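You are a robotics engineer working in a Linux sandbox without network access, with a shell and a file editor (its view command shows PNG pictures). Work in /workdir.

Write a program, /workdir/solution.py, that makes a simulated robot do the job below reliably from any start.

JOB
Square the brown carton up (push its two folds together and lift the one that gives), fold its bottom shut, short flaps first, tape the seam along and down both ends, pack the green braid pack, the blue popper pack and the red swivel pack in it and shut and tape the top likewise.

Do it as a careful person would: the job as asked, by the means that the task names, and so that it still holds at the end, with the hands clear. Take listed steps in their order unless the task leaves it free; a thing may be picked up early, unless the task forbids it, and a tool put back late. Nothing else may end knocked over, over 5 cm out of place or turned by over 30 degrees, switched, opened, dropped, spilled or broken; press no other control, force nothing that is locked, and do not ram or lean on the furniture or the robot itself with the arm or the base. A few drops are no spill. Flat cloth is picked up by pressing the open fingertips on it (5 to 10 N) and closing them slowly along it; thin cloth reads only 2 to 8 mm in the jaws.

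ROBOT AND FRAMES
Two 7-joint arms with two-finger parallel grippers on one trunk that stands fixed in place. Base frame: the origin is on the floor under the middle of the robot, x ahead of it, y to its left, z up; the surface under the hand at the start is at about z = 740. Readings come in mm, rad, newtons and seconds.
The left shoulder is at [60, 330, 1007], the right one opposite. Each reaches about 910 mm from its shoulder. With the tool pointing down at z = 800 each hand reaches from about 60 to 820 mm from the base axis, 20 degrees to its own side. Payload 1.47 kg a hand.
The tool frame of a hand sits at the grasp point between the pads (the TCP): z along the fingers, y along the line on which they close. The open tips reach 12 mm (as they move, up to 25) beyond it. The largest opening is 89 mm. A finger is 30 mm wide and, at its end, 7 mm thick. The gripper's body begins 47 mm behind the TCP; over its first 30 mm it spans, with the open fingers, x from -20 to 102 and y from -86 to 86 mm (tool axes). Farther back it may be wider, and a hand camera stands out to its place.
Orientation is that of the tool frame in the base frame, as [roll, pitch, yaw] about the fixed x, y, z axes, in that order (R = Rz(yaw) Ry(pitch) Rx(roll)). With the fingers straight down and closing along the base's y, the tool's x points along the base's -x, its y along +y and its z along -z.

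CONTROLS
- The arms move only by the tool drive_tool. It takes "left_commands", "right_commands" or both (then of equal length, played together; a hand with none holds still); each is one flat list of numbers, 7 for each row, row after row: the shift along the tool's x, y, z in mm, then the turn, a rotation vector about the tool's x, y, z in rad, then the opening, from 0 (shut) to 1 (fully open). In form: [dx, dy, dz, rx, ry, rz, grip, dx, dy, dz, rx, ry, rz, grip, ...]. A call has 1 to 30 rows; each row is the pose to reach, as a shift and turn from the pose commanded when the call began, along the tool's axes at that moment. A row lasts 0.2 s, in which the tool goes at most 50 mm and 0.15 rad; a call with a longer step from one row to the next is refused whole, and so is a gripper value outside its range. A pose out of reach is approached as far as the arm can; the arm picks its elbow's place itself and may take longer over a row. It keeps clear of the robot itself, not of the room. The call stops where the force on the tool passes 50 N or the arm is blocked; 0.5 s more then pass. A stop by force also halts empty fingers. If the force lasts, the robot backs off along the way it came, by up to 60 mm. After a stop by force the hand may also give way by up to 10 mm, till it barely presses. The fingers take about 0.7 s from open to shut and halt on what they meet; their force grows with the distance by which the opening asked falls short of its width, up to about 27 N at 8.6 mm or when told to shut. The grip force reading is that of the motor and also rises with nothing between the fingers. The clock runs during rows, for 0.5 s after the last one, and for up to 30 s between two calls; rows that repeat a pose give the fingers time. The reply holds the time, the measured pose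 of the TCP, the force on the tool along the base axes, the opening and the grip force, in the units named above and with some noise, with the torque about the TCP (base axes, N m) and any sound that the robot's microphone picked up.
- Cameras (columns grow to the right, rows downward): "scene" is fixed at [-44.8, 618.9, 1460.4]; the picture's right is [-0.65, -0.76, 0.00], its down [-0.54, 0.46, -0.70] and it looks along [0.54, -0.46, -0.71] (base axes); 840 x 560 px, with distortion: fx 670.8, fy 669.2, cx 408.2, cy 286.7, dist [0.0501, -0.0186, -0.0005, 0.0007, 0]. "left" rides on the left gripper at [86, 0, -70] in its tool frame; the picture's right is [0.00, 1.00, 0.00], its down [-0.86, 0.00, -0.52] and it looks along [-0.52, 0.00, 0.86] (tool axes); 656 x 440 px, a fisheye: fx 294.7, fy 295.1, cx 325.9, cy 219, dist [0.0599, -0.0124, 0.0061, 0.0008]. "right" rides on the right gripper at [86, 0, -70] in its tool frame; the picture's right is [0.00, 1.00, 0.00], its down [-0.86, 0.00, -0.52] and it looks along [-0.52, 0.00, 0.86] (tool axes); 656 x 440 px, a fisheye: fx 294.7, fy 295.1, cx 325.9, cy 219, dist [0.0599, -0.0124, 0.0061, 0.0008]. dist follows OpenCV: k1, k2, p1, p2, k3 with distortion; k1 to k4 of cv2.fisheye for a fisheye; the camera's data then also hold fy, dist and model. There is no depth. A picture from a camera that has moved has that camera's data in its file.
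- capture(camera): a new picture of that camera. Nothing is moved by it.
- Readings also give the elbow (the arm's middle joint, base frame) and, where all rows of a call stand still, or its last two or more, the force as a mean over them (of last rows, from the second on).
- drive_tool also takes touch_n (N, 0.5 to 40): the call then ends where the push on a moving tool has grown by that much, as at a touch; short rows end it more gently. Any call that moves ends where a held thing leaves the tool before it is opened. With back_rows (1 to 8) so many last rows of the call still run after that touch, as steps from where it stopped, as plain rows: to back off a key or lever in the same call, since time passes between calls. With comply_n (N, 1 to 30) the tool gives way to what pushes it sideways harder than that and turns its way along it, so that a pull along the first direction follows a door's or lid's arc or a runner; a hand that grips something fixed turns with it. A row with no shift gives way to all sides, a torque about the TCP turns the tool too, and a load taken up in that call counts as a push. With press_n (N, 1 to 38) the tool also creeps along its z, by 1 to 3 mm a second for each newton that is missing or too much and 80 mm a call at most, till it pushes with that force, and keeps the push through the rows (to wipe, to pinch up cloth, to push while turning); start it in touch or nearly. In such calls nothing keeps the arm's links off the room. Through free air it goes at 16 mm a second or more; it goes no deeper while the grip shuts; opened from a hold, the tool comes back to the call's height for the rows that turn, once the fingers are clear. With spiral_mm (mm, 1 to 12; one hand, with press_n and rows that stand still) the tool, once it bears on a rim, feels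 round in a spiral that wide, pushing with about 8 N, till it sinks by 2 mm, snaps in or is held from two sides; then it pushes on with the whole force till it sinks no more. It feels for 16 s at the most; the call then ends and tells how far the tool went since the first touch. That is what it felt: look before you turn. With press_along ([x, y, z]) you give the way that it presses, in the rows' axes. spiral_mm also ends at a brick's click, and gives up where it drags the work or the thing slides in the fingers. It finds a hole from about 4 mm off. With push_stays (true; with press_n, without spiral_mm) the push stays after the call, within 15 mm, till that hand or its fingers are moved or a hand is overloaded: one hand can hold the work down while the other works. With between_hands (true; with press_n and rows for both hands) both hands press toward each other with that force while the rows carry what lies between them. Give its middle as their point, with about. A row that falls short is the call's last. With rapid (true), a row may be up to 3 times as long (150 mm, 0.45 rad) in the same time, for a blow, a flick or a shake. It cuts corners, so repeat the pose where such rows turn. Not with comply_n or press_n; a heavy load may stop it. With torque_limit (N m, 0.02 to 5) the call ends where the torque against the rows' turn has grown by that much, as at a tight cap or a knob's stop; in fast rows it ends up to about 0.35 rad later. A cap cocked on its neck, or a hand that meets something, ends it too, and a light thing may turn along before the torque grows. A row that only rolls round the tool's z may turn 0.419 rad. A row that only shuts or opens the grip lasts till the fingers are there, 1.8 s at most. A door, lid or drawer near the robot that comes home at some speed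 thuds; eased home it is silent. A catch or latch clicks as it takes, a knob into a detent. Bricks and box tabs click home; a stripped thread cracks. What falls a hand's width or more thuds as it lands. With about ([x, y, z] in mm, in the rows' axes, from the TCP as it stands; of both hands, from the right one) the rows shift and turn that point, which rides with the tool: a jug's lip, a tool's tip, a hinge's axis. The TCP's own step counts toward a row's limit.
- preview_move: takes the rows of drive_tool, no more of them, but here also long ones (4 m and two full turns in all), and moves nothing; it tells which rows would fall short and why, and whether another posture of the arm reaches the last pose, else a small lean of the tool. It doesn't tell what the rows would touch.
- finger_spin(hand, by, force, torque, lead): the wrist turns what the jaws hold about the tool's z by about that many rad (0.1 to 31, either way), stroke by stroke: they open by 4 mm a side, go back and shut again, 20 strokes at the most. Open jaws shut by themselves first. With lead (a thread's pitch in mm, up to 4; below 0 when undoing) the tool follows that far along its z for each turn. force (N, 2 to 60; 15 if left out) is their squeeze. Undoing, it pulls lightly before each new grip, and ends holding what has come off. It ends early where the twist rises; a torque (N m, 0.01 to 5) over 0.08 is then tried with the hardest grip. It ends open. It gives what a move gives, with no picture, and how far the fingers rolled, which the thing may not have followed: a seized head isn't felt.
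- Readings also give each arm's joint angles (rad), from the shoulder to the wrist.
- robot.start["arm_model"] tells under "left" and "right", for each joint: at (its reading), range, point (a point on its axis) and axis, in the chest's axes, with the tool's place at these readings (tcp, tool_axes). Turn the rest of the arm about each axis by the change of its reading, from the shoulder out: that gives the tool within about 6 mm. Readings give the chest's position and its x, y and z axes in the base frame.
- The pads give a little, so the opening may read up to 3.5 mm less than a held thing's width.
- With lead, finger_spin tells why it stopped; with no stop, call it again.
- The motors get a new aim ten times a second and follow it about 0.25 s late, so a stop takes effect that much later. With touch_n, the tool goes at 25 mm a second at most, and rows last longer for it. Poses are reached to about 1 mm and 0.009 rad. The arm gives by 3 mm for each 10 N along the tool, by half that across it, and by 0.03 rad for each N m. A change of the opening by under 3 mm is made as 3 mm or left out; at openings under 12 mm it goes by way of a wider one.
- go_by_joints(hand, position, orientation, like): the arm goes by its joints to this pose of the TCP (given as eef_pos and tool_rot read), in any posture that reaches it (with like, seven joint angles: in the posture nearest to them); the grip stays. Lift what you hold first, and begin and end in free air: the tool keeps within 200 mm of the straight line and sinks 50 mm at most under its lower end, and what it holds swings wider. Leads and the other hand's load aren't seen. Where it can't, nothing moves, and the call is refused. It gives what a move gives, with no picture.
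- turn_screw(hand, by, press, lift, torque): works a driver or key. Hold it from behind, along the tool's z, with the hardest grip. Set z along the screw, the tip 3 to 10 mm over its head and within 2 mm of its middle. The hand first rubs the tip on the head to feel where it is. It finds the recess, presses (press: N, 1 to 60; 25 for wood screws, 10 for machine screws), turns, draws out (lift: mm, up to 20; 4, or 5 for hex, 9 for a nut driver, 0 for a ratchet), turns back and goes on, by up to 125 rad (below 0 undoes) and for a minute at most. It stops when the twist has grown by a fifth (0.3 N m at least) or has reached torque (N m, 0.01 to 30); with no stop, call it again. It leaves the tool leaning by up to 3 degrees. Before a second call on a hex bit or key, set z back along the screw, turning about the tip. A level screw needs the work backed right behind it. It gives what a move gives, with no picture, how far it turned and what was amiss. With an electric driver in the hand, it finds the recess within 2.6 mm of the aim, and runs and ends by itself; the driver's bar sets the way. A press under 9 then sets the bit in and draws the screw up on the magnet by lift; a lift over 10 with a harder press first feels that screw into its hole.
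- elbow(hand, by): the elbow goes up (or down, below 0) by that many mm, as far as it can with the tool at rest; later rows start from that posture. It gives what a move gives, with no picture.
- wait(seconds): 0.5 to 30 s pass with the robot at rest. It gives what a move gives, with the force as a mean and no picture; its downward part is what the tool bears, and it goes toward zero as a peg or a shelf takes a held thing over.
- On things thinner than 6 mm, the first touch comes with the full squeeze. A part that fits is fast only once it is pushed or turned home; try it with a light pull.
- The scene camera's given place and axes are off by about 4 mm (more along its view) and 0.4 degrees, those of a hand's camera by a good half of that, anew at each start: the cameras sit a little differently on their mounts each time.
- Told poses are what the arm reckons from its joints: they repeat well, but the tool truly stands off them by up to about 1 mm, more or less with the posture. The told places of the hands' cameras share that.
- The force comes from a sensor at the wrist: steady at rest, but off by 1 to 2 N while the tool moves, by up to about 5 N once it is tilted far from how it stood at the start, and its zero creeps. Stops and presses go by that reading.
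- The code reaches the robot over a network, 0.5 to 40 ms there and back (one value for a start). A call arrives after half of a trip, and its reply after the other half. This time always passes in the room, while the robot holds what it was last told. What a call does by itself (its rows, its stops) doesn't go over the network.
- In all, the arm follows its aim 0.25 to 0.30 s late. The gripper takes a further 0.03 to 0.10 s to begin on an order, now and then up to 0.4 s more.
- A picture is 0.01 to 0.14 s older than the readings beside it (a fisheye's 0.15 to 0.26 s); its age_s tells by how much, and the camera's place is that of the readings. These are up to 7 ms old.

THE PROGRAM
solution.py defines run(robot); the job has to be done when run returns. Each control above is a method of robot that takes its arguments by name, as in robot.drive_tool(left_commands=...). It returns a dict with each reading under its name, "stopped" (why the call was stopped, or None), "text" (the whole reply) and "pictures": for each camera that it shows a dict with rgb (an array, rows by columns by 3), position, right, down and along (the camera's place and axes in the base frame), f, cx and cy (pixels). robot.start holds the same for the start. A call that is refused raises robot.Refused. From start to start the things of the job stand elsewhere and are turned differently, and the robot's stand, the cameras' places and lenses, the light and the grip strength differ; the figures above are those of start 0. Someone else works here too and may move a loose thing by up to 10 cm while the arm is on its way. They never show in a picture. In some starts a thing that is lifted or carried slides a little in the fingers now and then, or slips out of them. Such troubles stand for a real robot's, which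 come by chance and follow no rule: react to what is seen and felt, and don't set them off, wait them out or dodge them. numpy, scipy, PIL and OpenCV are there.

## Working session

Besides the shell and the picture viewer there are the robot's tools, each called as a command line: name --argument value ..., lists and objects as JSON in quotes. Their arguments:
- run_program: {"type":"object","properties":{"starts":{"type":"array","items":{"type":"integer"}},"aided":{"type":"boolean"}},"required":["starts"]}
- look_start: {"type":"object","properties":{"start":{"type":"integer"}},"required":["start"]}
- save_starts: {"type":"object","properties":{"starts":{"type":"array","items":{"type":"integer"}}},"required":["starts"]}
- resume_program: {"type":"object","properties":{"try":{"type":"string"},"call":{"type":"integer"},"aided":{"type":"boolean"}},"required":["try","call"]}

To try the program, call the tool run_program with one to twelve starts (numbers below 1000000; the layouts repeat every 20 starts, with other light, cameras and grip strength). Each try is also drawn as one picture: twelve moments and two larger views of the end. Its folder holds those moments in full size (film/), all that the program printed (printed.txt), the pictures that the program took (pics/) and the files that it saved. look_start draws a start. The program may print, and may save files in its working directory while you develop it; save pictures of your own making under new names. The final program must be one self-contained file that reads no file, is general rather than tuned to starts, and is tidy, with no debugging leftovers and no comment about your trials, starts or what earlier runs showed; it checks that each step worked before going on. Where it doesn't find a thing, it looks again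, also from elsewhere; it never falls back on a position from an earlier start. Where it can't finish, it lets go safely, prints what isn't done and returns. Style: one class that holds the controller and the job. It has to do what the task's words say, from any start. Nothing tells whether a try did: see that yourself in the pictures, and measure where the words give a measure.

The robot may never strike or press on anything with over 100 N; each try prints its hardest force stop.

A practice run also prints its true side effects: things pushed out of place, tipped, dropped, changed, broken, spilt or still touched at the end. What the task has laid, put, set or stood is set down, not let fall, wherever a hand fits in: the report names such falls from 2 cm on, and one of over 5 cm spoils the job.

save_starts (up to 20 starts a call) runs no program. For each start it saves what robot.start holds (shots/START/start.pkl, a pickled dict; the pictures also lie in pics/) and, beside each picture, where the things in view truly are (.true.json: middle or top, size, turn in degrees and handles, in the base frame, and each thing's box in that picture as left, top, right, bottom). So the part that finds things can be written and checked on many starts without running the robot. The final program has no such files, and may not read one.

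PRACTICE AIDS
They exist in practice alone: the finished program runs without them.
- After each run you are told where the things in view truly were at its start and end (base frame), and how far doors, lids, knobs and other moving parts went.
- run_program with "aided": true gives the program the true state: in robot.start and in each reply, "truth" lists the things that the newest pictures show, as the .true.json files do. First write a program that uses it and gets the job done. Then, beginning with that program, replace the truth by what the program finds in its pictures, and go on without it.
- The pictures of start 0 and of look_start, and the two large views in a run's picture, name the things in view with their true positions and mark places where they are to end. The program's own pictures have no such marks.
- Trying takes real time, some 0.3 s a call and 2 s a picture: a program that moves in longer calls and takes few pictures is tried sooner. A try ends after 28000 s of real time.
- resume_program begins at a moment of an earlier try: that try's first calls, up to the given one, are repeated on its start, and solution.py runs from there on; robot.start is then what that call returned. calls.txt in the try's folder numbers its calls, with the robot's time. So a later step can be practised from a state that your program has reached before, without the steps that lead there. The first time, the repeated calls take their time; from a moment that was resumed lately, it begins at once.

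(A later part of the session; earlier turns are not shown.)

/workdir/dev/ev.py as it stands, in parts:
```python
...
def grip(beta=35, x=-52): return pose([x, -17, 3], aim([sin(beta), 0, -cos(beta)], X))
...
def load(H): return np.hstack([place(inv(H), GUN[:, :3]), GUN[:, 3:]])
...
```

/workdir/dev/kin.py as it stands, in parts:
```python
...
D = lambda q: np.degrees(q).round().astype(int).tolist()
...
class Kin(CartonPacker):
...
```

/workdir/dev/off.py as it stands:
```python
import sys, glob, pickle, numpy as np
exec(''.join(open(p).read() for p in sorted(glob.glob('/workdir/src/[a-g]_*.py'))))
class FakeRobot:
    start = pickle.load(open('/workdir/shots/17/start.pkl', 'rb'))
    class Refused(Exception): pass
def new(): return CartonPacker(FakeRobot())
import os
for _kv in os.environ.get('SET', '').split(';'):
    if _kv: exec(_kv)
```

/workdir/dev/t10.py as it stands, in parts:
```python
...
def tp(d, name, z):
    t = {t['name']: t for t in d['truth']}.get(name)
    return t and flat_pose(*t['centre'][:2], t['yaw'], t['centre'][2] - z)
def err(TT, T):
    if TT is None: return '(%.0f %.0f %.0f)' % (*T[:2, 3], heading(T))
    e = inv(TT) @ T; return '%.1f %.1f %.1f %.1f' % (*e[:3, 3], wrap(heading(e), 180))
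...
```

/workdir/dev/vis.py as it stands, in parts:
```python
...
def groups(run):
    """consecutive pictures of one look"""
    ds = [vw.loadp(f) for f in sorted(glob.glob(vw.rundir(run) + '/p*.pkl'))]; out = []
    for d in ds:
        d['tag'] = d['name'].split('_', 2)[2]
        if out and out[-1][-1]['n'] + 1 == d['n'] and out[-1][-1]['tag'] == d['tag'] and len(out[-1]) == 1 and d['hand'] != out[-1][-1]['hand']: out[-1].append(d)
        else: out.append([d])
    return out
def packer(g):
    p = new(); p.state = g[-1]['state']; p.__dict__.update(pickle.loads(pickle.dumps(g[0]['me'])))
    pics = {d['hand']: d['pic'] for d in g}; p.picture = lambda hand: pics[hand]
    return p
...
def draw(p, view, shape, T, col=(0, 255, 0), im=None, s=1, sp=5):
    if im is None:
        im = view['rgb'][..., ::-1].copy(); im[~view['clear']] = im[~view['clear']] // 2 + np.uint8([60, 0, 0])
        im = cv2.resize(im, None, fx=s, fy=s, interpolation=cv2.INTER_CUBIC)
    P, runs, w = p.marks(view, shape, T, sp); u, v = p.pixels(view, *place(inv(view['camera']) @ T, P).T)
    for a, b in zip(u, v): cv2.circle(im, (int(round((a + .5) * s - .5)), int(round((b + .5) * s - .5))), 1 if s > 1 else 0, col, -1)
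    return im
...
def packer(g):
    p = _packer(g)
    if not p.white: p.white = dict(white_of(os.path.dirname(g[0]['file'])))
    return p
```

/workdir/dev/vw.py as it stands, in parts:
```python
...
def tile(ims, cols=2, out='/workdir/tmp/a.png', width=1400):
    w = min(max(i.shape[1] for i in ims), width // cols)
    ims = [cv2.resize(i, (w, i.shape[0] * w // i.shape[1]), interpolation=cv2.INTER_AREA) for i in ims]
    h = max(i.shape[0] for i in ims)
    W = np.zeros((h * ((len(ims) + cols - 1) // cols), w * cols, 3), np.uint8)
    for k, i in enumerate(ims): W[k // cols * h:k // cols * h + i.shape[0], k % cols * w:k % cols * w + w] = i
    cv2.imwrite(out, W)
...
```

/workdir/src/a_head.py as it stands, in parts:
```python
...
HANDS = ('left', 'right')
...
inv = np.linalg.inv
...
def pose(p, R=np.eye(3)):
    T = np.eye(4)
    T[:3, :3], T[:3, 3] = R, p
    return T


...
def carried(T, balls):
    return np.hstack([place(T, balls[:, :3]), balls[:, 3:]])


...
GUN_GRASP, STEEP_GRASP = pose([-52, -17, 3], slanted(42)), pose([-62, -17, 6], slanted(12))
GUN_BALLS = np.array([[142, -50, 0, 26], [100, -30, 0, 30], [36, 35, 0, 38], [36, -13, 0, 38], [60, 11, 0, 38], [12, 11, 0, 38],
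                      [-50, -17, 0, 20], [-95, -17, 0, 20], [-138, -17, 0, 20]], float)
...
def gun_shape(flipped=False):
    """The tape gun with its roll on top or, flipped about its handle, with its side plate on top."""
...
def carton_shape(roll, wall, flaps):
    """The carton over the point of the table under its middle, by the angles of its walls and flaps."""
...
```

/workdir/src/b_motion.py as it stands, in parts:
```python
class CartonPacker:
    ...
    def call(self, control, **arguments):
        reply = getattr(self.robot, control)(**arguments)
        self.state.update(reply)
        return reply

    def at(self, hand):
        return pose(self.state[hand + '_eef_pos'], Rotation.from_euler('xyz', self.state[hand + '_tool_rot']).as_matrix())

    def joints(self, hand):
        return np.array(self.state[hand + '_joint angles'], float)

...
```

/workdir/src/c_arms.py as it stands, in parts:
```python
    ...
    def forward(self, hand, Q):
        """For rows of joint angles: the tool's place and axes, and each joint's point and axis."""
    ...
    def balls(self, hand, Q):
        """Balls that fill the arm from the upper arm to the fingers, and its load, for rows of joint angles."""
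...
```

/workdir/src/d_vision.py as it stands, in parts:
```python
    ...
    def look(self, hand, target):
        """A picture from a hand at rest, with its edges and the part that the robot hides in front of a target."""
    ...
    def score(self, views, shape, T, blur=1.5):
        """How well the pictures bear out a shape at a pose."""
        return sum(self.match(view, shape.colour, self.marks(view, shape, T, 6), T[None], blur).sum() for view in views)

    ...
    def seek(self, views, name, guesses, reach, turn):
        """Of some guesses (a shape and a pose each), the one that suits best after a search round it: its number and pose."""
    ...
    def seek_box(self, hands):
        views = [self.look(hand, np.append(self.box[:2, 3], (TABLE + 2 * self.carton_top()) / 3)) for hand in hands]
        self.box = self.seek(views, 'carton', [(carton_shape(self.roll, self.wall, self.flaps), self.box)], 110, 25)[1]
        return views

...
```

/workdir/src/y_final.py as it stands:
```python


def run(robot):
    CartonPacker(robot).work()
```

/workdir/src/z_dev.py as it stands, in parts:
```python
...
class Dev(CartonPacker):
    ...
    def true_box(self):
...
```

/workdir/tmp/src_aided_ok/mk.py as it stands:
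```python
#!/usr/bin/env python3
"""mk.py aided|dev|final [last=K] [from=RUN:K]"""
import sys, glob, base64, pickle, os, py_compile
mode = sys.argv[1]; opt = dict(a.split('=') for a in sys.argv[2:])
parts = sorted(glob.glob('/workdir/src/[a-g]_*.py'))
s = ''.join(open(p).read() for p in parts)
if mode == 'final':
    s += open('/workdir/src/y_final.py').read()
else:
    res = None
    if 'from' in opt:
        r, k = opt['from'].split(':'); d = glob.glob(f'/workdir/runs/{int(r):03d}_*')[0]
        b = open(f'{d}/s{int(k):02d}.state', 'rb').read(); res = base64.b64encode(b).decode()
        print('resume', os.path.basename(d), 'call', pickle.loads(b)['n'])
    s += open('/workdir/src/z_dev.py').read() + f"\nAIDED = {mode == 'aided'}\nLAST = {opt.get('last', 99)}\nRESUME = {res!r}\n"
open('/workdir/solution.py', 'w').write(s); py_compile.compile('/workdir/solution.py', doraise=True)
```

```bash
cd /workdir/dev; cat > b2.py <<'EOF'
from t10 import *
ims = []
for k in (47, 48, 49):
    d = vw.get('50s27', k); p = packer([d]); v = p.look('left', p.gun[:3, 3]); sh = gun_shape(True); TT = tp(d, 'red tape gun', -2) @ pose([0, 34, 0])
    T = p.seek([v], 'g', [(sh, p.gun)], 110, 40)[1]; print(k, err(TT, T), p.score([v], sh, TT), p.score([v], sh, T))
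    if k < 49: im = draw(p, v, sh, TT, sp=3); ims.append(draw(p, v, sh, T, (255, 0, 255), im, sp=3))
for g in groups('50s25'):
    if g[0]['tag'] == 'watch' and g[0]['step'] == 'folding the bottom': last = g if 'last' not in dir() or g[0]['n'] < 205 else last
g = last; p = packer(g); print(g[0]['name'], p.flaps); views = p.seek_box(HANDS); TT, w, fl = true_box(g, p.roll, 90, p.flaps); print(fl)
for a in (0, 9, 18, 30, 42, 48, 51, 54, 57, 63):
    p.flaps[-1][3] = a; print(a, [round(p.score([v], carton_shape(p.roll, 90, p.flaps), p.box, 2)) for v in views], end='; ')
p.flaps[-1][3] = 9
for v in views: ims.append(draw(p, v, carton_shape(p.roll, 90, p.flaps), p.box, (255, 0, 255), sp=4))
vw.tile(ims)
EOF
OMP_NUM_THREADS=1 timeout 300 python3 b2.py
```

```text
47 -0.8 0.1 0.0 0.1 235.7733526870789 238.3721608178103
48 -22.2 -0.2 0.0 0.2 75.73511453236756 124.15936516043143
49 -0.7 0.3 0.0 0.1 259.0017331728608 268.6679600444012
50s25 033_left_watch {-1: array([88., 88., 51., 51.]), 1: array([0., 0., 0., 0.])}
{-1: array([88.4, 88.4, 53.1, 52.5]), 1: array([-0. , -0. ,  0. , -0.1])}
0 [359, 404]; 9 [416, 463]; 18 [319, 359]; 30 [331, 369]; 42 [330, 368]; 48 [340, 364]; 51 [406, 421]; 54 [415, 437]; 57 [370, 409]; 63 [349, 369]; 
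```

View /workdir/tmp/a.png

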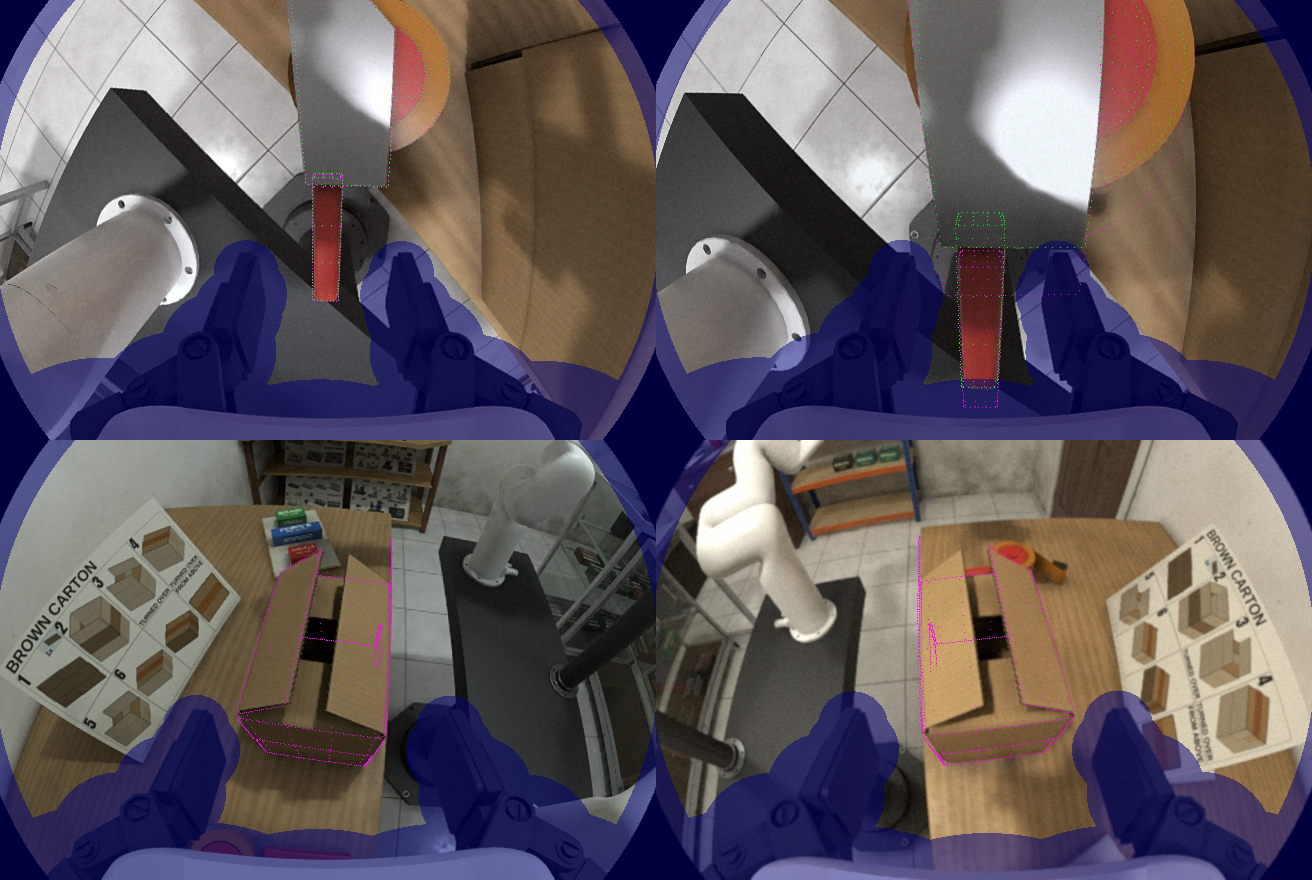

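```bash
cd /workdir/dev; cat > k3.py <<'EOF'
from kin import *
p = Kin(1); p.load['left'] = carried(inv(GUN_GRASP), GUN_BALLS); p.grip['left'] = 0
for a, b in (([-47,-3,13,118,-135,-41,109], [-41,-2,19,104,57,77,128]), ([-37,26,20,65,48,83,145], [-47,7,18,103,-155,-30,142]), ([41,-29,-50,110,33,64,148], [79,-27,-23,101,153,-55,33]), ([-116,-32,73,105,85,102,121], [-59,-33,51,112,-114,-63,-48])):
    Q = np.radians(np.linspace(a, b, 9)); P, R, pts, ax = p.forward('left', Q); B = p.balls('left', Q)
    for q, t, r, pt, x, bb in zip(Q, P, R, pts, ax, B):
        J = np.concatenate([np.cross(x, t - pt) / 300, x], 1)
        print(D(q), t.round().astype(int), 'z', r[:, 2].round(1), 'roller', bb[17, :3].round().astype(int), 'sv %.3f' % np.linalg.svd(J)[1][-1])
    print()
EOF
OMP_NUM_THREADS=1 python3 k3.py
```

```text
[-47, -3, 13, 118, -135, -41, 109] [ 510  446 1027] z [ 0.7 -0.1 -0.7] roller [ 697  384 1024] sv 0.204
[-46, -3, 14, 116, -111, -26, 111] [ 597  474 1102] z [ 0.9  0.1 -0.5] roller [ 784  488 1161] sv 0.093
[-46, -3, 15, 114, -87, -12, 114] [ 638  531 1167] z [ 0.9  0.3 -0.4] roller [ 787  628 1250] sv 0.004
[-45, -3, 15, 113, -63, 3, 116] [ 639  592 1196] z [ 0.8  0.5 -0.4] roller [ 728  757 1253] sv 0.097
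[-44, -2, 16, 111, -39, 18, 119] [ 619  628 1181] z [ 0.6  0.6 -0.5] roller [ 648  822 1173] sv 0.196
[-43, -2, 17, 109, -15, 33, 121] [ 598  617 1139] z [ 0.5  0.4 -0.7] roller [ 581  791 1050] sv 0.301
[-42, -2, 18, 108, 9, 48, 123] [ 588  553 1102] z [ 0.5  0.1 -0.9] roller [548 663 944] sv 0.353
[-42, -2, 18, 106, 33, 62, 126] [ 590  450 1102] z [ 0.4 -0.3 -0.8] roller [543 471 912] sv 0.374
[-41, -2, 19, 104, 57, 77, 128] [ 590  340 1157] z [ 0.4 -0.7 -0.6] roller [543 272 979] sv 0.401

[-37, 26, 20, 65, 48, 83, 145] [ 693  390 1199] z [ 0.4 -0.7 -0.5] roller [ 637  308 1029] sv 0.239
[-38, 24, 20, 70, 23, 69, 145] [ 699  498 1139] z [ 0.5 -0.3 -0.8] roller [647 495 949] sv 0.244
[-40, 21, 20, 74, -3, 55, 144] [ 694  601 1138] z [ 0.5  0.1 -0.9] roller [644 687 968] sv 0.260
[-41, 19, 19, 79, -28, 41, 144] [ 693  664 1178] z [ 0.5  0.5 -0.7] roller [ 657  824 1069] sv 0.298
[-42, 16, 19, 84, -54, 26, 144] [ 704  672 1223] z [ 0.6  0.6 -0.4] roller [ 701  867 1197] sv 0.262
[-43, 14, 19, 89, -79, 12, 143] [ 716  633 1234] z [ 0.8  0.6 -0.3] roller [ 768  816 1285] sv 0.162
[-44, 12, 18, 94, -104, -2, 143] [ 709  575 1196] z [ 0.9  0.4 -0.3] roller [ 827  705 1284] sv 0.071
[-46, 9, 18, 98, -130, -16, 142] [ 664  531 1117] z [ 0.9  0.2 -0.4] roller [ 837  591 1189] sv 0.044
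[-47, 7, 18, 103, -155, -30, 142] [ 572  525 1032] z [ 0.7  0.1 -0.7] roller [ 769  523 1039] sv 0.140

[41, -29, -50, 110, 33, 64, 148] [ 529  355 1240] z [ 0.5 -0.7 -0.5] roller [ 500  278 1061] sv 0.306
[46, -29, -47, 109, 48, 49, 134] [ 567  312 1320] z [ 0.6 -0.7 -0.3] roller [ 599  219 1150] sv 0.322
[50, -29, -43, 108, 63, 34, 119] [ 588  287 1383] z [ 0.7 -0.7 -0. ] roller [ 667  185 1235] sv 0.341
[55, -28, -40, 107, 78, 19, 105] [ 597  273 1416] z [ 0.8 -0.6  0.1] roller [ 709  173 1289] sv 0.223
[60, -28, -36, 106, 93, 4, 90] [ 598  257 1417] z [ 0.9 -0.5  0.2] roller [ 724  169 1294] sv 0.109
[65, -28, -33, 104, 108, -10, 76] [ 584  231 1387] z [ 0.9 -0.4  0.1] roller [ 706  158 1250] sv 0.062
[70, -28, -30, 103, 123, -25, 62] [ 548  190 1338] z [ 0.9 -0.4 -0.1] roller [ 645  134 1176] sv 0.138
[74, -27, -26, 102, 138, -40, 47] [ 482  142 1283] z [ 0.8 -0.4 -0.4] roller [ 538  106 1098] sv 0.215
[79, -27, -23, 101, 153, -55, 33] [ 385   99 1237] z [ 0.6 -0.5 -0.6] roller [ 395   93 1040] sv 0.281

[-116, -32, 73, 105, 85, 102, 121] [ 592  326 1156] z [ 0.4 -0.7 -0.6] roller [549 252 979] sv 0.283
[-109, -32, 70, 106, 60, 81, 100] [ 582  409 1104] z [ 0.4 -0.3 -0.9] roller [551 465 918] sv 0.295
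[-102, -32, 68, 107, 35, 61, 79] [ 576  492 1130] z [ 0.4  0.2 -0.9] roller [ 584  659 1026] sv 0.300
[-95, -32, 65, 108, 10, 40, 58] [ 596  524 1217] z [ 0.5  0.6 -0.6] roller [ 677  702 1238] sv 0.308
[-88, -32, 62, 108, -15, 20, 36] [ 634  472 1311] z [ 0.7  0.7 -0.3] roller [ 788  548 1406] sv 0.337
[-80, -33, 59, 109, -39, -1, 15] [ 660  350 1357] z [ 0.9  0.4 -0. ] roller [ 836  287 1418] sv 0.267
[-73, -33, 56, 110, -64, -22, -6] [ 642  208 1329] z [ 1.  0. -0.] roller [ 773   70 1278] sv 0.125
[-66, -33, 54, 111, -89, -42, -27] [ 567  108 1244] z [ 0.9 -0.4 -0.3] roller [ 622    4 1086] sv 0.184
[-59, -33, 51, 112, -114, -63, -48] [ 449   88 1150] z [ 0.6 -0.5 -0.7] roller [447  86 954] sv 0.276
```

```bash
cd /workdir/dev; sed -n 628,640p ../runs/050_start21/calls.txt | tr '\n' ';'; cat > x2.py <<'EOF'

def run(robot):
    p = Dev(robot); D = lambda q: np.degrees(q).round().astype(int).tolist()
    def go(q, like=True):
        (t,), (R,) = p.forward('left', q[None])[:2]
        try:
            r = p.call('go_by_joints', hand='left', position=t.tolist(), orientation=Rotation.from_matrix(R).as_euler('xyz').tolist(), **({'like': q.tolist()} if like else {}))
            print('ok', D(q), D(p.joints('left')), p.at('left')[:3, 3].round()); return True
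        except robot.Refused as e: print('no', D(q), t.round()); return False
    a = p.joints('left'); b = np.radians([-41, -2, 19, 104, 57, 77, 128]); print(D(a))
    for t in (1, .75, .5, .4, .3, .2, .1):
        if go(a + t * (b - a)):
            if not go(a): break
EOF
cd ../src; ./mk.py dev from=50s21:9 exp=/workdir/dev/x2.py
```

```text
628 1046.9 s drive_tool;629 1049.7 s drive_tool;630 1052.1 s drive_tool;631 1052.2 s preview_move;632 1053.9 s go_by_joints;633 1056.4 s go_by_joints;634 1058.1 s go_by_joints;635 1059.9 s go_by_joints;636 1059.9 s preview_move;637 1060.6 s drive_tool;638 1061.1 s capture;639 1061.8 s preview_move;640 1063.3 s drive_tool;resume 050_start21 call 560
```

resume_program --try "050_start21" --call 632 --aided true

```text
start 21: the program ran to its end; ended at 1056 s after 8 calls; force stops 0; side effects: parcel back top is still touched; parcel front top is still touched; tape gun is still touched; picture: runs/051_start21/film.png
truly, at the start (base frame, mm): green braid pack middle [507.0, -228.0, 769.0], turned 54.0 degrees; brown carton inside top [452.0, 186.0, 828.0], turned -96.0 degrees; blue popper pack middle [580.0, -280.0, 770.0], turned 54.0 degrees; red swivel pack middle [653.0, -332.0, 767.0], turned 54.0 degrees; brown carton left bottom flap middle [411.0, 226.0, 749.0], turned to 0.0 degrees (shut 90.0, open 0.0); brown carton front bottom flap middle [403.0, 192.0, 742.0], turned to 0.0 degrees (shut 90.0, open 0.0); brown carton left wall middle [500.0, 217.0, 749.0], turned to 2.0 degrees (shut 90.0, open 0.0); brown carton back bottom flap middle [385.0, 23.0, 752.0], turned to 0.0 degrees (shut 90.0, open 0.0); brown carton left top flap middle [589.0, 207.0, 749.0], turned to 0.0 degrees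 (shut 90.0, open 0.0); brown carton back wall middle [478.0, 13.0, 752.0], turned to 178.0 degrees (shut 90.0, open 0.0); brown carton front top flap middle [590.0, 172.0, 742.0], turned to 0.0 degrees (shut 90.0, open 0.0); brown carton right bottom flap middle [385.0, -13.0, 745.0], turned to -0.0 degrees (shut 90.0, open 0.0); brown carton right wall middle [475.0, -22.0, 745.0], turned to 2.0 degrees (shut 90.0, open 0.0); brown carton back top flap middle [572.0, 3.0, 752.0], turned to 0.0 degrees (shut 90.0, open 0.0); brown carton right top flap middle [564.0, -32.0, 745.0], turned to -0.0 degrees (shut 90.0, open 0.0); red tape gun middle [559.0, 459.0, 769.0], turned -6.0 degrees
truly, at the end (base frame, mm): brown carton middle [526.0, 57.0, 792.0], turned -120.0 degrees; green braid pack middle [414.0, 33.0, 762.0], turned 60.0 degrees; brown carton inside top [451.0, 100.0, 748.0], turned -120.0 degrees; blue popper pack middle [447.0, 114.0, 759.0], turned -28.0 degrees; red swivel pack middle [491.0, 169.0, 760.0], turned -120.0 degrees; brown carton right top flap middle [412.0, 32.0, 839.0], turned to 90.0 degrees (shut 90.0, open 0.0); red tape gun middle [667.0, 528.0, 1151.0], turned 26.0 degrees; brown carton back top flap middle [413.0, 122.0, 843.0], turned to 90.3 degrees (shut 90.0, open 0.0); brown carton front top flap middle [489.0, 78.0, 843.0], turned to 90.3 degrees (shut 90.0, open 0.0); brown carton right wall middle [390.0, -6.0, 792.0], turned to 89.9 degrees (shut 90.0, open 0.0); brown carton back wall middle [375.0, 143.0, 792.0], turned to 90.1 degrees (shut 90.0, open 0.0); brown carton back bottom flap middle [413.0, 122.0, 742.0], turned to 90.0 degrees (shut 90.0, open 0.0); brown carton front bottom flap middle [489.0, 78.0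, 742.0], turned to 90.0 degrees (shut 90.0, open 0.0); brown carton left top flap middle [490.0, 168.0, 839.0], turned to 90.0 degrees (shut 90.0, open 0.0); brown carton left bottom flap middle [490.0, 168.0, 745.0], turned to 89.7 degrees (shut 90.0, open 0.0); brown carton left wall middle [511.0, 206.0, 792.0], turned to 89.9 degrees (shut 90.0, open 0.0)
truly, parts that move: brown carton left bottom flap turns from 90 (shut) to 0 (open) degrees: 0 at the start, 0 to 123.9 on the way, 89.7 at the end; brown carton front bottom flap turns from 90 (shut) to 0 (open) degrees: 0 at the start, -1.8 to 90.3 on the way, 90 at the end; brown carton left wall turns from 90 (shut) to 0 (open) degrees: 2 at the start, 2 to 134.2 on the way, 89.9 at the end; brown carton back bottom flap turns from 90 (shut) to 0 (open) degrees: 0 at the start, 0 to 90.3 on the way, 90 at the end; brown carton left top flap turns from 90 (shut) to 0 (open) degrees: 0 at the start, 0 to 123.2 on the way, 90 at the end; brown carton back wall turns from 90 (shut) to 0 (open) degrees: 178 at the start, 45.8 to 178 on the way, 90.1 at the end; brown carton front top flap turns from 90 (shut) to 0 (open) degrees: 0 at the start, -1.4 to 90.3 on the way, 90.3 at the end; brown carton right bottom flap turns from 90 (shut) to 0 (open) degrees: -0 at the start, -0 to 122.5 on the way, 89.7 at the end
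[-44, -3, 13, 115, -96, -20, 110]
no [-41, -2, 19, 104, 57, 77, 128] [ 590.  340. 1157.]
no [-42, -2, 17, 107, 19, 53, 124] [ 590.  516. 1098.]
no [-42, -2, 16, 110, -19, 28, 119] [ 606.  621. 1152.]
no [-43, -2, 15, 111, -35, 19, 117] [ 620.  625. 1180.]
no [-43, -2, 15, 112, -50, 9, 116] [ 635.  608. 1197.]
no [-43, -2, 14, 113, -65, -1, 114] [ 645.  575. 1198.]
ok [-44, -3, 13, 114, -80, -11, 112] [-44, -2, 14, 114, -82, -10, 114] [ 644.  534. 1178.]
ok [-44, -3, 13, 115, -96, -20, 110] [-45, -3, 13, 117, -92, -20, 106] [ 627.  491. 1144.]
```

```bash
cd /workdir/runs; for d in 050_start21 050_start30 049_start9; do grep -A200 -m1 "REFUSED" $d/log.txt | grep -E "route left|REFUSED|SWINGFAIL|travel" | head -n 30 | cut -c1-100 | sed 's/REFUSED.*/R/; s/SWINGFAIL.*/F/' | tr '\n' ' ' | sed 's/   route left/\n/g' | cut -c1-170 | head -n 9; echo; done
```

```text
   R    R    F 
 1 2 [-44, -3, 13, 115, -96, -20, 110] [-16, -2, -6, 104, 56, 76, 129] 0.0s    R    R    F 
 2 2 [-44, -3, 13, 115, -96, -20, 110] [-75, -3, 51, 104, 58, 78, 128] 0.0s    R    R    F 
 3 2 [-44, -3, 13, 115, -96, -20, 110] [29, -3, -50, 105, 54, 75, 130] 0.0s    R    R    F 
 4 2 [-44, -3, 13, 115, -96, -20, 110] [54, -7, -72, 105, 50, 71, 132] 0.0s    R    R    R    R    F 
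 5 2 [-44, -3, 13, 115, -96, -20, 110] [-104, -8, 76, 104, 64, 83, 126] 0.0s    R    R    F 
 6 2 [-44, -3, 13, 115, -96, -20, 110] [-44, 37, 40, 55, -151, -77, -31] 0.0s 637 1061s dr travel/travel:349 L[591, 347, 1154] f[0.2, 0.7, -4.0] o22 R[414, 40, 868] f[-2.

   R    R    F 
 1 2 [48, -16, -41, 99, 83, 30, 105] [-46, -27, 42, 96, -129, -65, -30] 0.2s 326 620s dr travel/travel:349 L[423, 88, 1238] f[-0.8, -1.3, -3.9] o22 R[459, -6, 953] f[-2.9
 0 2 [-30, 28, 3, 60, -122, -87, -37] [-26, -25, 1, 143, 43, 35, -66] 0.0s    R 350 680s dr travel/travel:349 L[491, 472, 1038] f[-0.7, -0.6, -3.5] o22 R[459, -6, 953] f[
 0 2 [36, -39, -51, 136, 34, 73, -100] [-21, -32, 4, 151, 51, 60, 40] 0.0s 414 783s dr travel/travel:349 L[425, 300, 997] f[-0.2, -1.5, 0.1] o49   421 795s dr travel/trav
 0 2 [5, -24, -29, 135, 48, 86, -115] [-27, -34, 8, 153, 53, 63, 36] 0.0s 447 842s dr travel/travel:349 L[410, 302, 985] f[-0.4, -1.5, 0.1] o48   454 851s dr travel/trave

   R    F 
 1 4 [-42, -5, 9, 117, -105, -21, 114] [-61, -3, 38, 104, 57, 78, 128] 0.0s    R    F 
 2 4 [-42, -5, 9, 117, -105, -21, 114] [6, -3, -28, 105, 55, 76, 130] 0.0s    R    F 
 3 4 [-42, -5, 9, 117, -105, -21, 114] [33, -4, -53, 105, 53, 74, 131] 0.0s    R    F 
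 4 5 [-42, -5, 9, 117, -105, -21, 114] [-104, -10, 75, 104, 64, 85, 125] 0.0s    R    F 
 5 3 [-42, -5, 9, 117, -105, -21, 114] [70, -26, -76, 107, 29, 60, 145] 0.0s    R    F 
 6 4 [-42, -5, 9, 117, -105, -21, 114] [-45, 37, 41, 56, -151, -78, -31] 0.0s 647 1033s dr travel/travel:349 L[586, 346, 1152] f[-0.4, 0.2, -4.4] o22 R[413, 37, 868] f[-2
 0 2 [-42, 31, 29, 63, -140, -77, -38] [-49, -27, 45, 111, -123, -59, -44] 0.0s 684 1081s dr travel/travel:349 L[443, 101, 1152] f[-0.4, 0.2, -4.2] o22 R[477, 7, 869] f[-
 0 6 [-33, 38, 13, 58, -131, -83, -42] [-36, -28, 14, 147, 58, 29, -70] 0.0s 711 1138s dr travel/travel:349 L[495, 470, 1034] f[-0.2, 0.2, -4.2] o22 R[477, 7, 869] f[-3.6
```

```bash
cd /workdir; wc -l src/*.py; cat mk.py; cat src/a_head.py
```

```text
  224 src/a_head.py
  206 src/b_motion.py
  103 src/c_arms.py
  346 src/d_vision.py
  264 src/e_job.py
  290 src/f_tape.py
   46 src/g_run.py
   26 src/mk.py
    4 src/y_final.py
  200 src/z_dev.py
 1709 total
"""Squares a flat carton, shuts and tapes its bottom, packs three packs in it, shuts and tapes its top.

Lengths are in mm and angles in degrees; poses are 4 x 4 matrices in the base frame.
"""
import itertools
import time
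from collections import namedtuple
from contextlib import suppress

import cv2
import numpy as np
from scipy.optimize import least_squares
from scipy.spatial.transform import Rotation

X, Y, Z = np.eye(3)
HANDS = ('left', 'right')
SIDE = {'left': 1, 'right': -1}
OTHER = {'left': 'right', 'right': 'left'}
TABLE = 740.
KNEE, LEAST_SUPPORT, LEAST_CONTRAST = 3., .05, .2
MOUNT_ERROR = np.array([2.5, 2.5, 5, .3, .3, .3])      # how far a hand's camera may be off, in shifts and turns
inv = np.linalg.inv
norm = np.linalg.norm


def sin(angle):
    return np.sin(np.radians(angle))


def cos(angle):
    return np.cos(np.radians(angle))


def unit(v):
    return np.asarray(v, float) / norm(v)


def wrap(angle, period=360):
    return (angle + period / 2) % period - period / 2


def rot(axis, angle):
    return Rotation.from_rotvec(unit(axis) * np.radians(angle)).as_matrix()


def aim(z, x):
    """The orientation with this z axis and its x axis nearest to x."""
    z = unit(z)
    x = unit(x - z * np.dot(x, z))
    return np.column_stack([x, np.cross(z, x), z])


def pose(p, R=np.eye(3)):
    T = np.eye(4)
    T[:3, :3], T[:3, 3] = R, p
    return T


def small_poses(rows):
    """Poses from rows of three shifts and three turns."""
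    rows = np.reshape(rows, (-1, 6))
    poses = np.tile(np.eye(4), (len(rows), 1, 1))
    poses[:, :3, :3], poses[:, :3, 3] = Rotation.from_rotvec(np.radians(rows[:, 3:])).as_matrix(), rows[:, :3]
    return poses


def flat_pose(x, y, yaw, z=TABLE):
    return pose([x, y, z], rot(Z, yaw))


def heading(T):
    return np.degrees(np.arctan2(T[1, 0], T[0, 0]))


def shift(v, T):
    return pose(v) @ T


def place(T, points):
    return np.asarray(points, float) @ T[:3, :3].T + T[:3, 3]


def touching(point, R, spot=(0, 0, 25)):
    """The pose that puts a spot of the tool (the tip of the shut fingers) on a point."""
    return pose(point - R @ spot, R)


def viewing(camera, target, up):
    """The pose in which the hand's camera looks from one point at another."""
    R = aim(np.subtract(target, camera), up) @ aim([-.516, 0, .857], X).T
    return touching(camera, R, (86, 0, -70))


def blend(A, B, t):
    turn = Rotation.from_matrix(A[:3, :3].T @ B[:3, :3]).as_rotvec()
    return pose(A[:3, 3] + t * (B[:3, 3] - A[:3, 3]), A[:3, :3] @ Rotation.from_rotvec(t * turn).as_matrix())


def steps_between(A, B, step, turn):
    angle = np.degrees(Rotation.from_matrix(A[:3, :3].T @ B[:3, :3]).magnitude())
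    return max(1, int(np.ceil(max(norm(B[:3, 3] - A[:3, 3]) / step, angle / turn) - 1e-6)))


def refine(way, step, turn):
    """The same way through poses that lie at most a step and a turn apart."""
    poses = [way[0]]
    for A, B in zip(way, way[1:]):
        n = steps_between(A, B, step, turn)
        poses += [blend(A, B, k / n) for k in range(1, n + 1)]
    return poses


def moved(A, B, period=180):
    """One measure of shift and turn on the table."""
    return norm((A - B)[:2, 3]) + 2 * abs(wrap(heading(A) - heading(B), period))


def slanted(angle):
    """Fingers that point down and, by an angle, ahead; the camera is on their upper side."""
    return aim([sin(angle), 0, -cos(angle)], [cos(angle), 0, sin(angle)])


def outline(T, size):
    """Points round the foot of a block."""
    corners = np.array([[1, 1, 0], [-1, 1, 0], [-1, -1, 0], [1, -1, 0]]) * size / 2
    return place(T, np.linspace(corners, np.roll(corners, 1, 0), 60).reshape(-1, 3))


def carried(T, balls):
    return np.hstack([place(T, balls[:, :3]), balls[:, 3:]])


def gap(balls, others):
    """The least distance from each set of balls to other balls."""
    return (norm(balls[:, :, None, :3] - others[..., :3], axis=3) - balls[:, :, None, 3] - others[..., 3]).min((1, 2), initial=999)


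UPRIGHT = slanted(0)
NOTHING = np.zeros((0, 4))

# Balls (x, y, z, radius) that fill the gripper, in the tool frame.
GRIPPER_BALLS = np.array([[0, 0, -247, 50], [0, 0, -185, 42], [0, 0, -120, 48], [0, 28, -70, 32], [0, -28, -70, 32],
                          [90, 0, -82, 20], [-42, 0, -99, 22]], float)

# The mast between the arms, with its head.
MAST_BALLS = np.array([[-100, 0, z, 35] for z in range(800, 1500, 70)] + [[-80, 0, 1540, 60], [-10, 0, 1530, 60]], float)

# The flat carton: its two folds, from the middle of its lower long wall, and the angle of its end walls.
LEFT_FOLD, RIGHT_FOLD, FLAT = 120., -289., 2.
# The squared carton, from its middle: x across the seam, y along it, z toward the top.
HALF_WIDTH, HALF_LENGTH, HALF_HEIGHT = 88.3, 123.3, 52.3
SHORT_HINGE, SHORT_FLAP = np.array([0, 120., 46.5]), 85.
LONG_HINGE, LONG_FLAP = np.array([86., 0, 50.5]), 86.
MIDDLE_HEIGHT = {0: 52.3, 90: 88., 180: 136., 270: 88.}     # over the table, by its roll about the seam's axis
TAPING_YAW = -30.

# The tape gun as it lies: x from the handle to the head, z up from its middle plane.
GUN_LEVEL, HANDLE_WIDTH = TABLE + 29, 24.
ROLLER, ROLLER_RADIUS = np.array([142., -50, 0]), 12.5
GUN_GRASP, STEEP_GRASP = pose([-52, -17, 3], slanted(42)), pose([-62, -17, 6], slanted(12))
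GUN_BALLS = np.array([[142, -50, 0, 26], [100, -30, 0, 30], [36, 35, 0, 38], [36, -13, 0, 38], [60, 11, 0, 38], [12, 11, 0, 38],
                      [-50, -17, 0, 20], [-95, -17, 0, 20], [-138, -17, 0, 20]], float)

BOARD, BOARD_SIZE = TABLE + 14, (170, 280, 14)
PACKS = {'green': (85, 52, 30), 'blue': (135, 42, 32), 'red': (72, 48, 26)}
FINGER_ROOM, FLOOR = 21., 7.6
# A pack's berth: the hand's turn, lean and place in the carton, and how far the pack's middle lies ahead of the fingers.
Berth = namedtuple('Berth', 'turn lean x y ahead')
BERTHS = {'green': Berth(90, 0, 0, -54, -20), 'blue': Berth(0, 0, -24, 13, 22), 'red': Berth(-90, 15, 0, 53, -22)}


# A colour: weights of the logarithms of red, green and blue, their least sum, and how telling the colour is.
COLOURS = {'brown': ((1, 0, -1), .25, 1), 'white': ((-1, 0, 1), -.3, 1), 'green': ((-.6, 1, -.4), .2, 2),
           'blue': ((-.6, -.4, 1), .3, 2), 'red': ((1, -1, 0), .6, 2)}
# Edges (two ends each) and faces (a corner and two sides each) of a colour.
Shape = namedtuple('Shape', 'edges faces colour')


def block(size, colour, at=(0, 0, 0)):
    """A block that stands on a point."""
    sides, corner = np.diag(size), np.subtract(at, [size[0] / 2, size[1] / 2, 0])
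    edges, faces = [], []
    for k in range(3):
        a, b, c = np.roll(sides, k, 0)
        edges += [[corner + i * b + j * c, corner + a + i * b + j * c] for i in (0, 1) for j in (0, 1)]
        faces += [[corner + i * a, b, c] for i in (0, 1)]
    return Shape(edges, faces, colour)


def circle(x, y, z, radius, count=24):
    points = [[x + radius * cos(a), y + radius * sin(a), z] for a in np.linspace(0, 360, count + 1)]
    return list(zip(points, points[1:]))


def gun_shape(flipped=False):
    """The tape gun with its roll on top or, flipped about its handle, with its side plate on top."""
    if flipped:
        edges, faces, colour = block((112, 23, 20), 'red', (-97, -17, -18))
        plate = [[x, y, 27] for x, y in ((-41, -2), (-41, -59), (67, -59), (147, 16), (140, 22), (100, 10))]
        rings = [edge for radius in (54.5, 37) for edge in circle(36, -45, 22, radius) if edge[0][1] + edge[1][1] < -125]
        return Shape(edges + rings + list(zip(plate, plate[1:] + plate[:1])), faces + [[[19, -77, 22], 34 * X, 17 * Y]], colour)
    edges, faces, colour = block((128, 23, 20), 'red', (-89, -17, -8))
    rings = circle(36, 11, 24, 54.5) + circle(36, 11, 24, 37) + circle(36, 11, 30, 14, 12) + circle(142, -50, 25, 12, 8)
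    return Shape(edges + rings, faces + [[[9, -16, 24], 54 * X, 54 * Y]], colour)


def carton_shape(roll, wall, flaps):
    """The carton over the point of the table under its middle, by the angles of its walls and flaps."""
    across, along = 3.5 + 85 * sin(wall), np.array([0, 121.5 + 2 * sin(wall), 0])
    front = np.array([across, 85 * cos(wall), 0])
    walls = ((-front - along, front - along), (front + along, along - front), (along - front, -front - along), (front - along, front + along))
    edges, faces = [], []
    for k, (a, b) in enumerate(walls):
        run, height = unit(b - a), (SHORT_HINGE if k < 2 else LONG_HINGE)[2] * Z
        edges.append([a - 47 * Z, a + 47 * Z])
        faces.append([a - height, b - a, 2 * height])
        for end, angles in flaps.items():
            hinge = end * (height + 1.5 * sin(angles[k]) * Z)
            c, d = a + hinge + 3 * run, b + hinge - 3 * run
            flap = (85.5 + 2 * sin(angles[k])) * (end * Z * cos(angles[k]) + np.cross(Z, run) * sin(angles[k]))
            edges += [[c, d], [c, c + flap], [d, d + flap]] + [[c + flap, d + flap]] * int(angles[k] < 85)
            faces.append([c, d - c, flap])
    R, middle = rot(Y, roll), (across if roll % 180 else MIDDLE_HEIGHT[roll]) * Z
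    return Shape(np.array(edges) @ R.T + middle, np.array(faces) @ R.T + [middle, 0 * Z, 0 * Z], 'brown')cat: mk.py: No such file or directory
```

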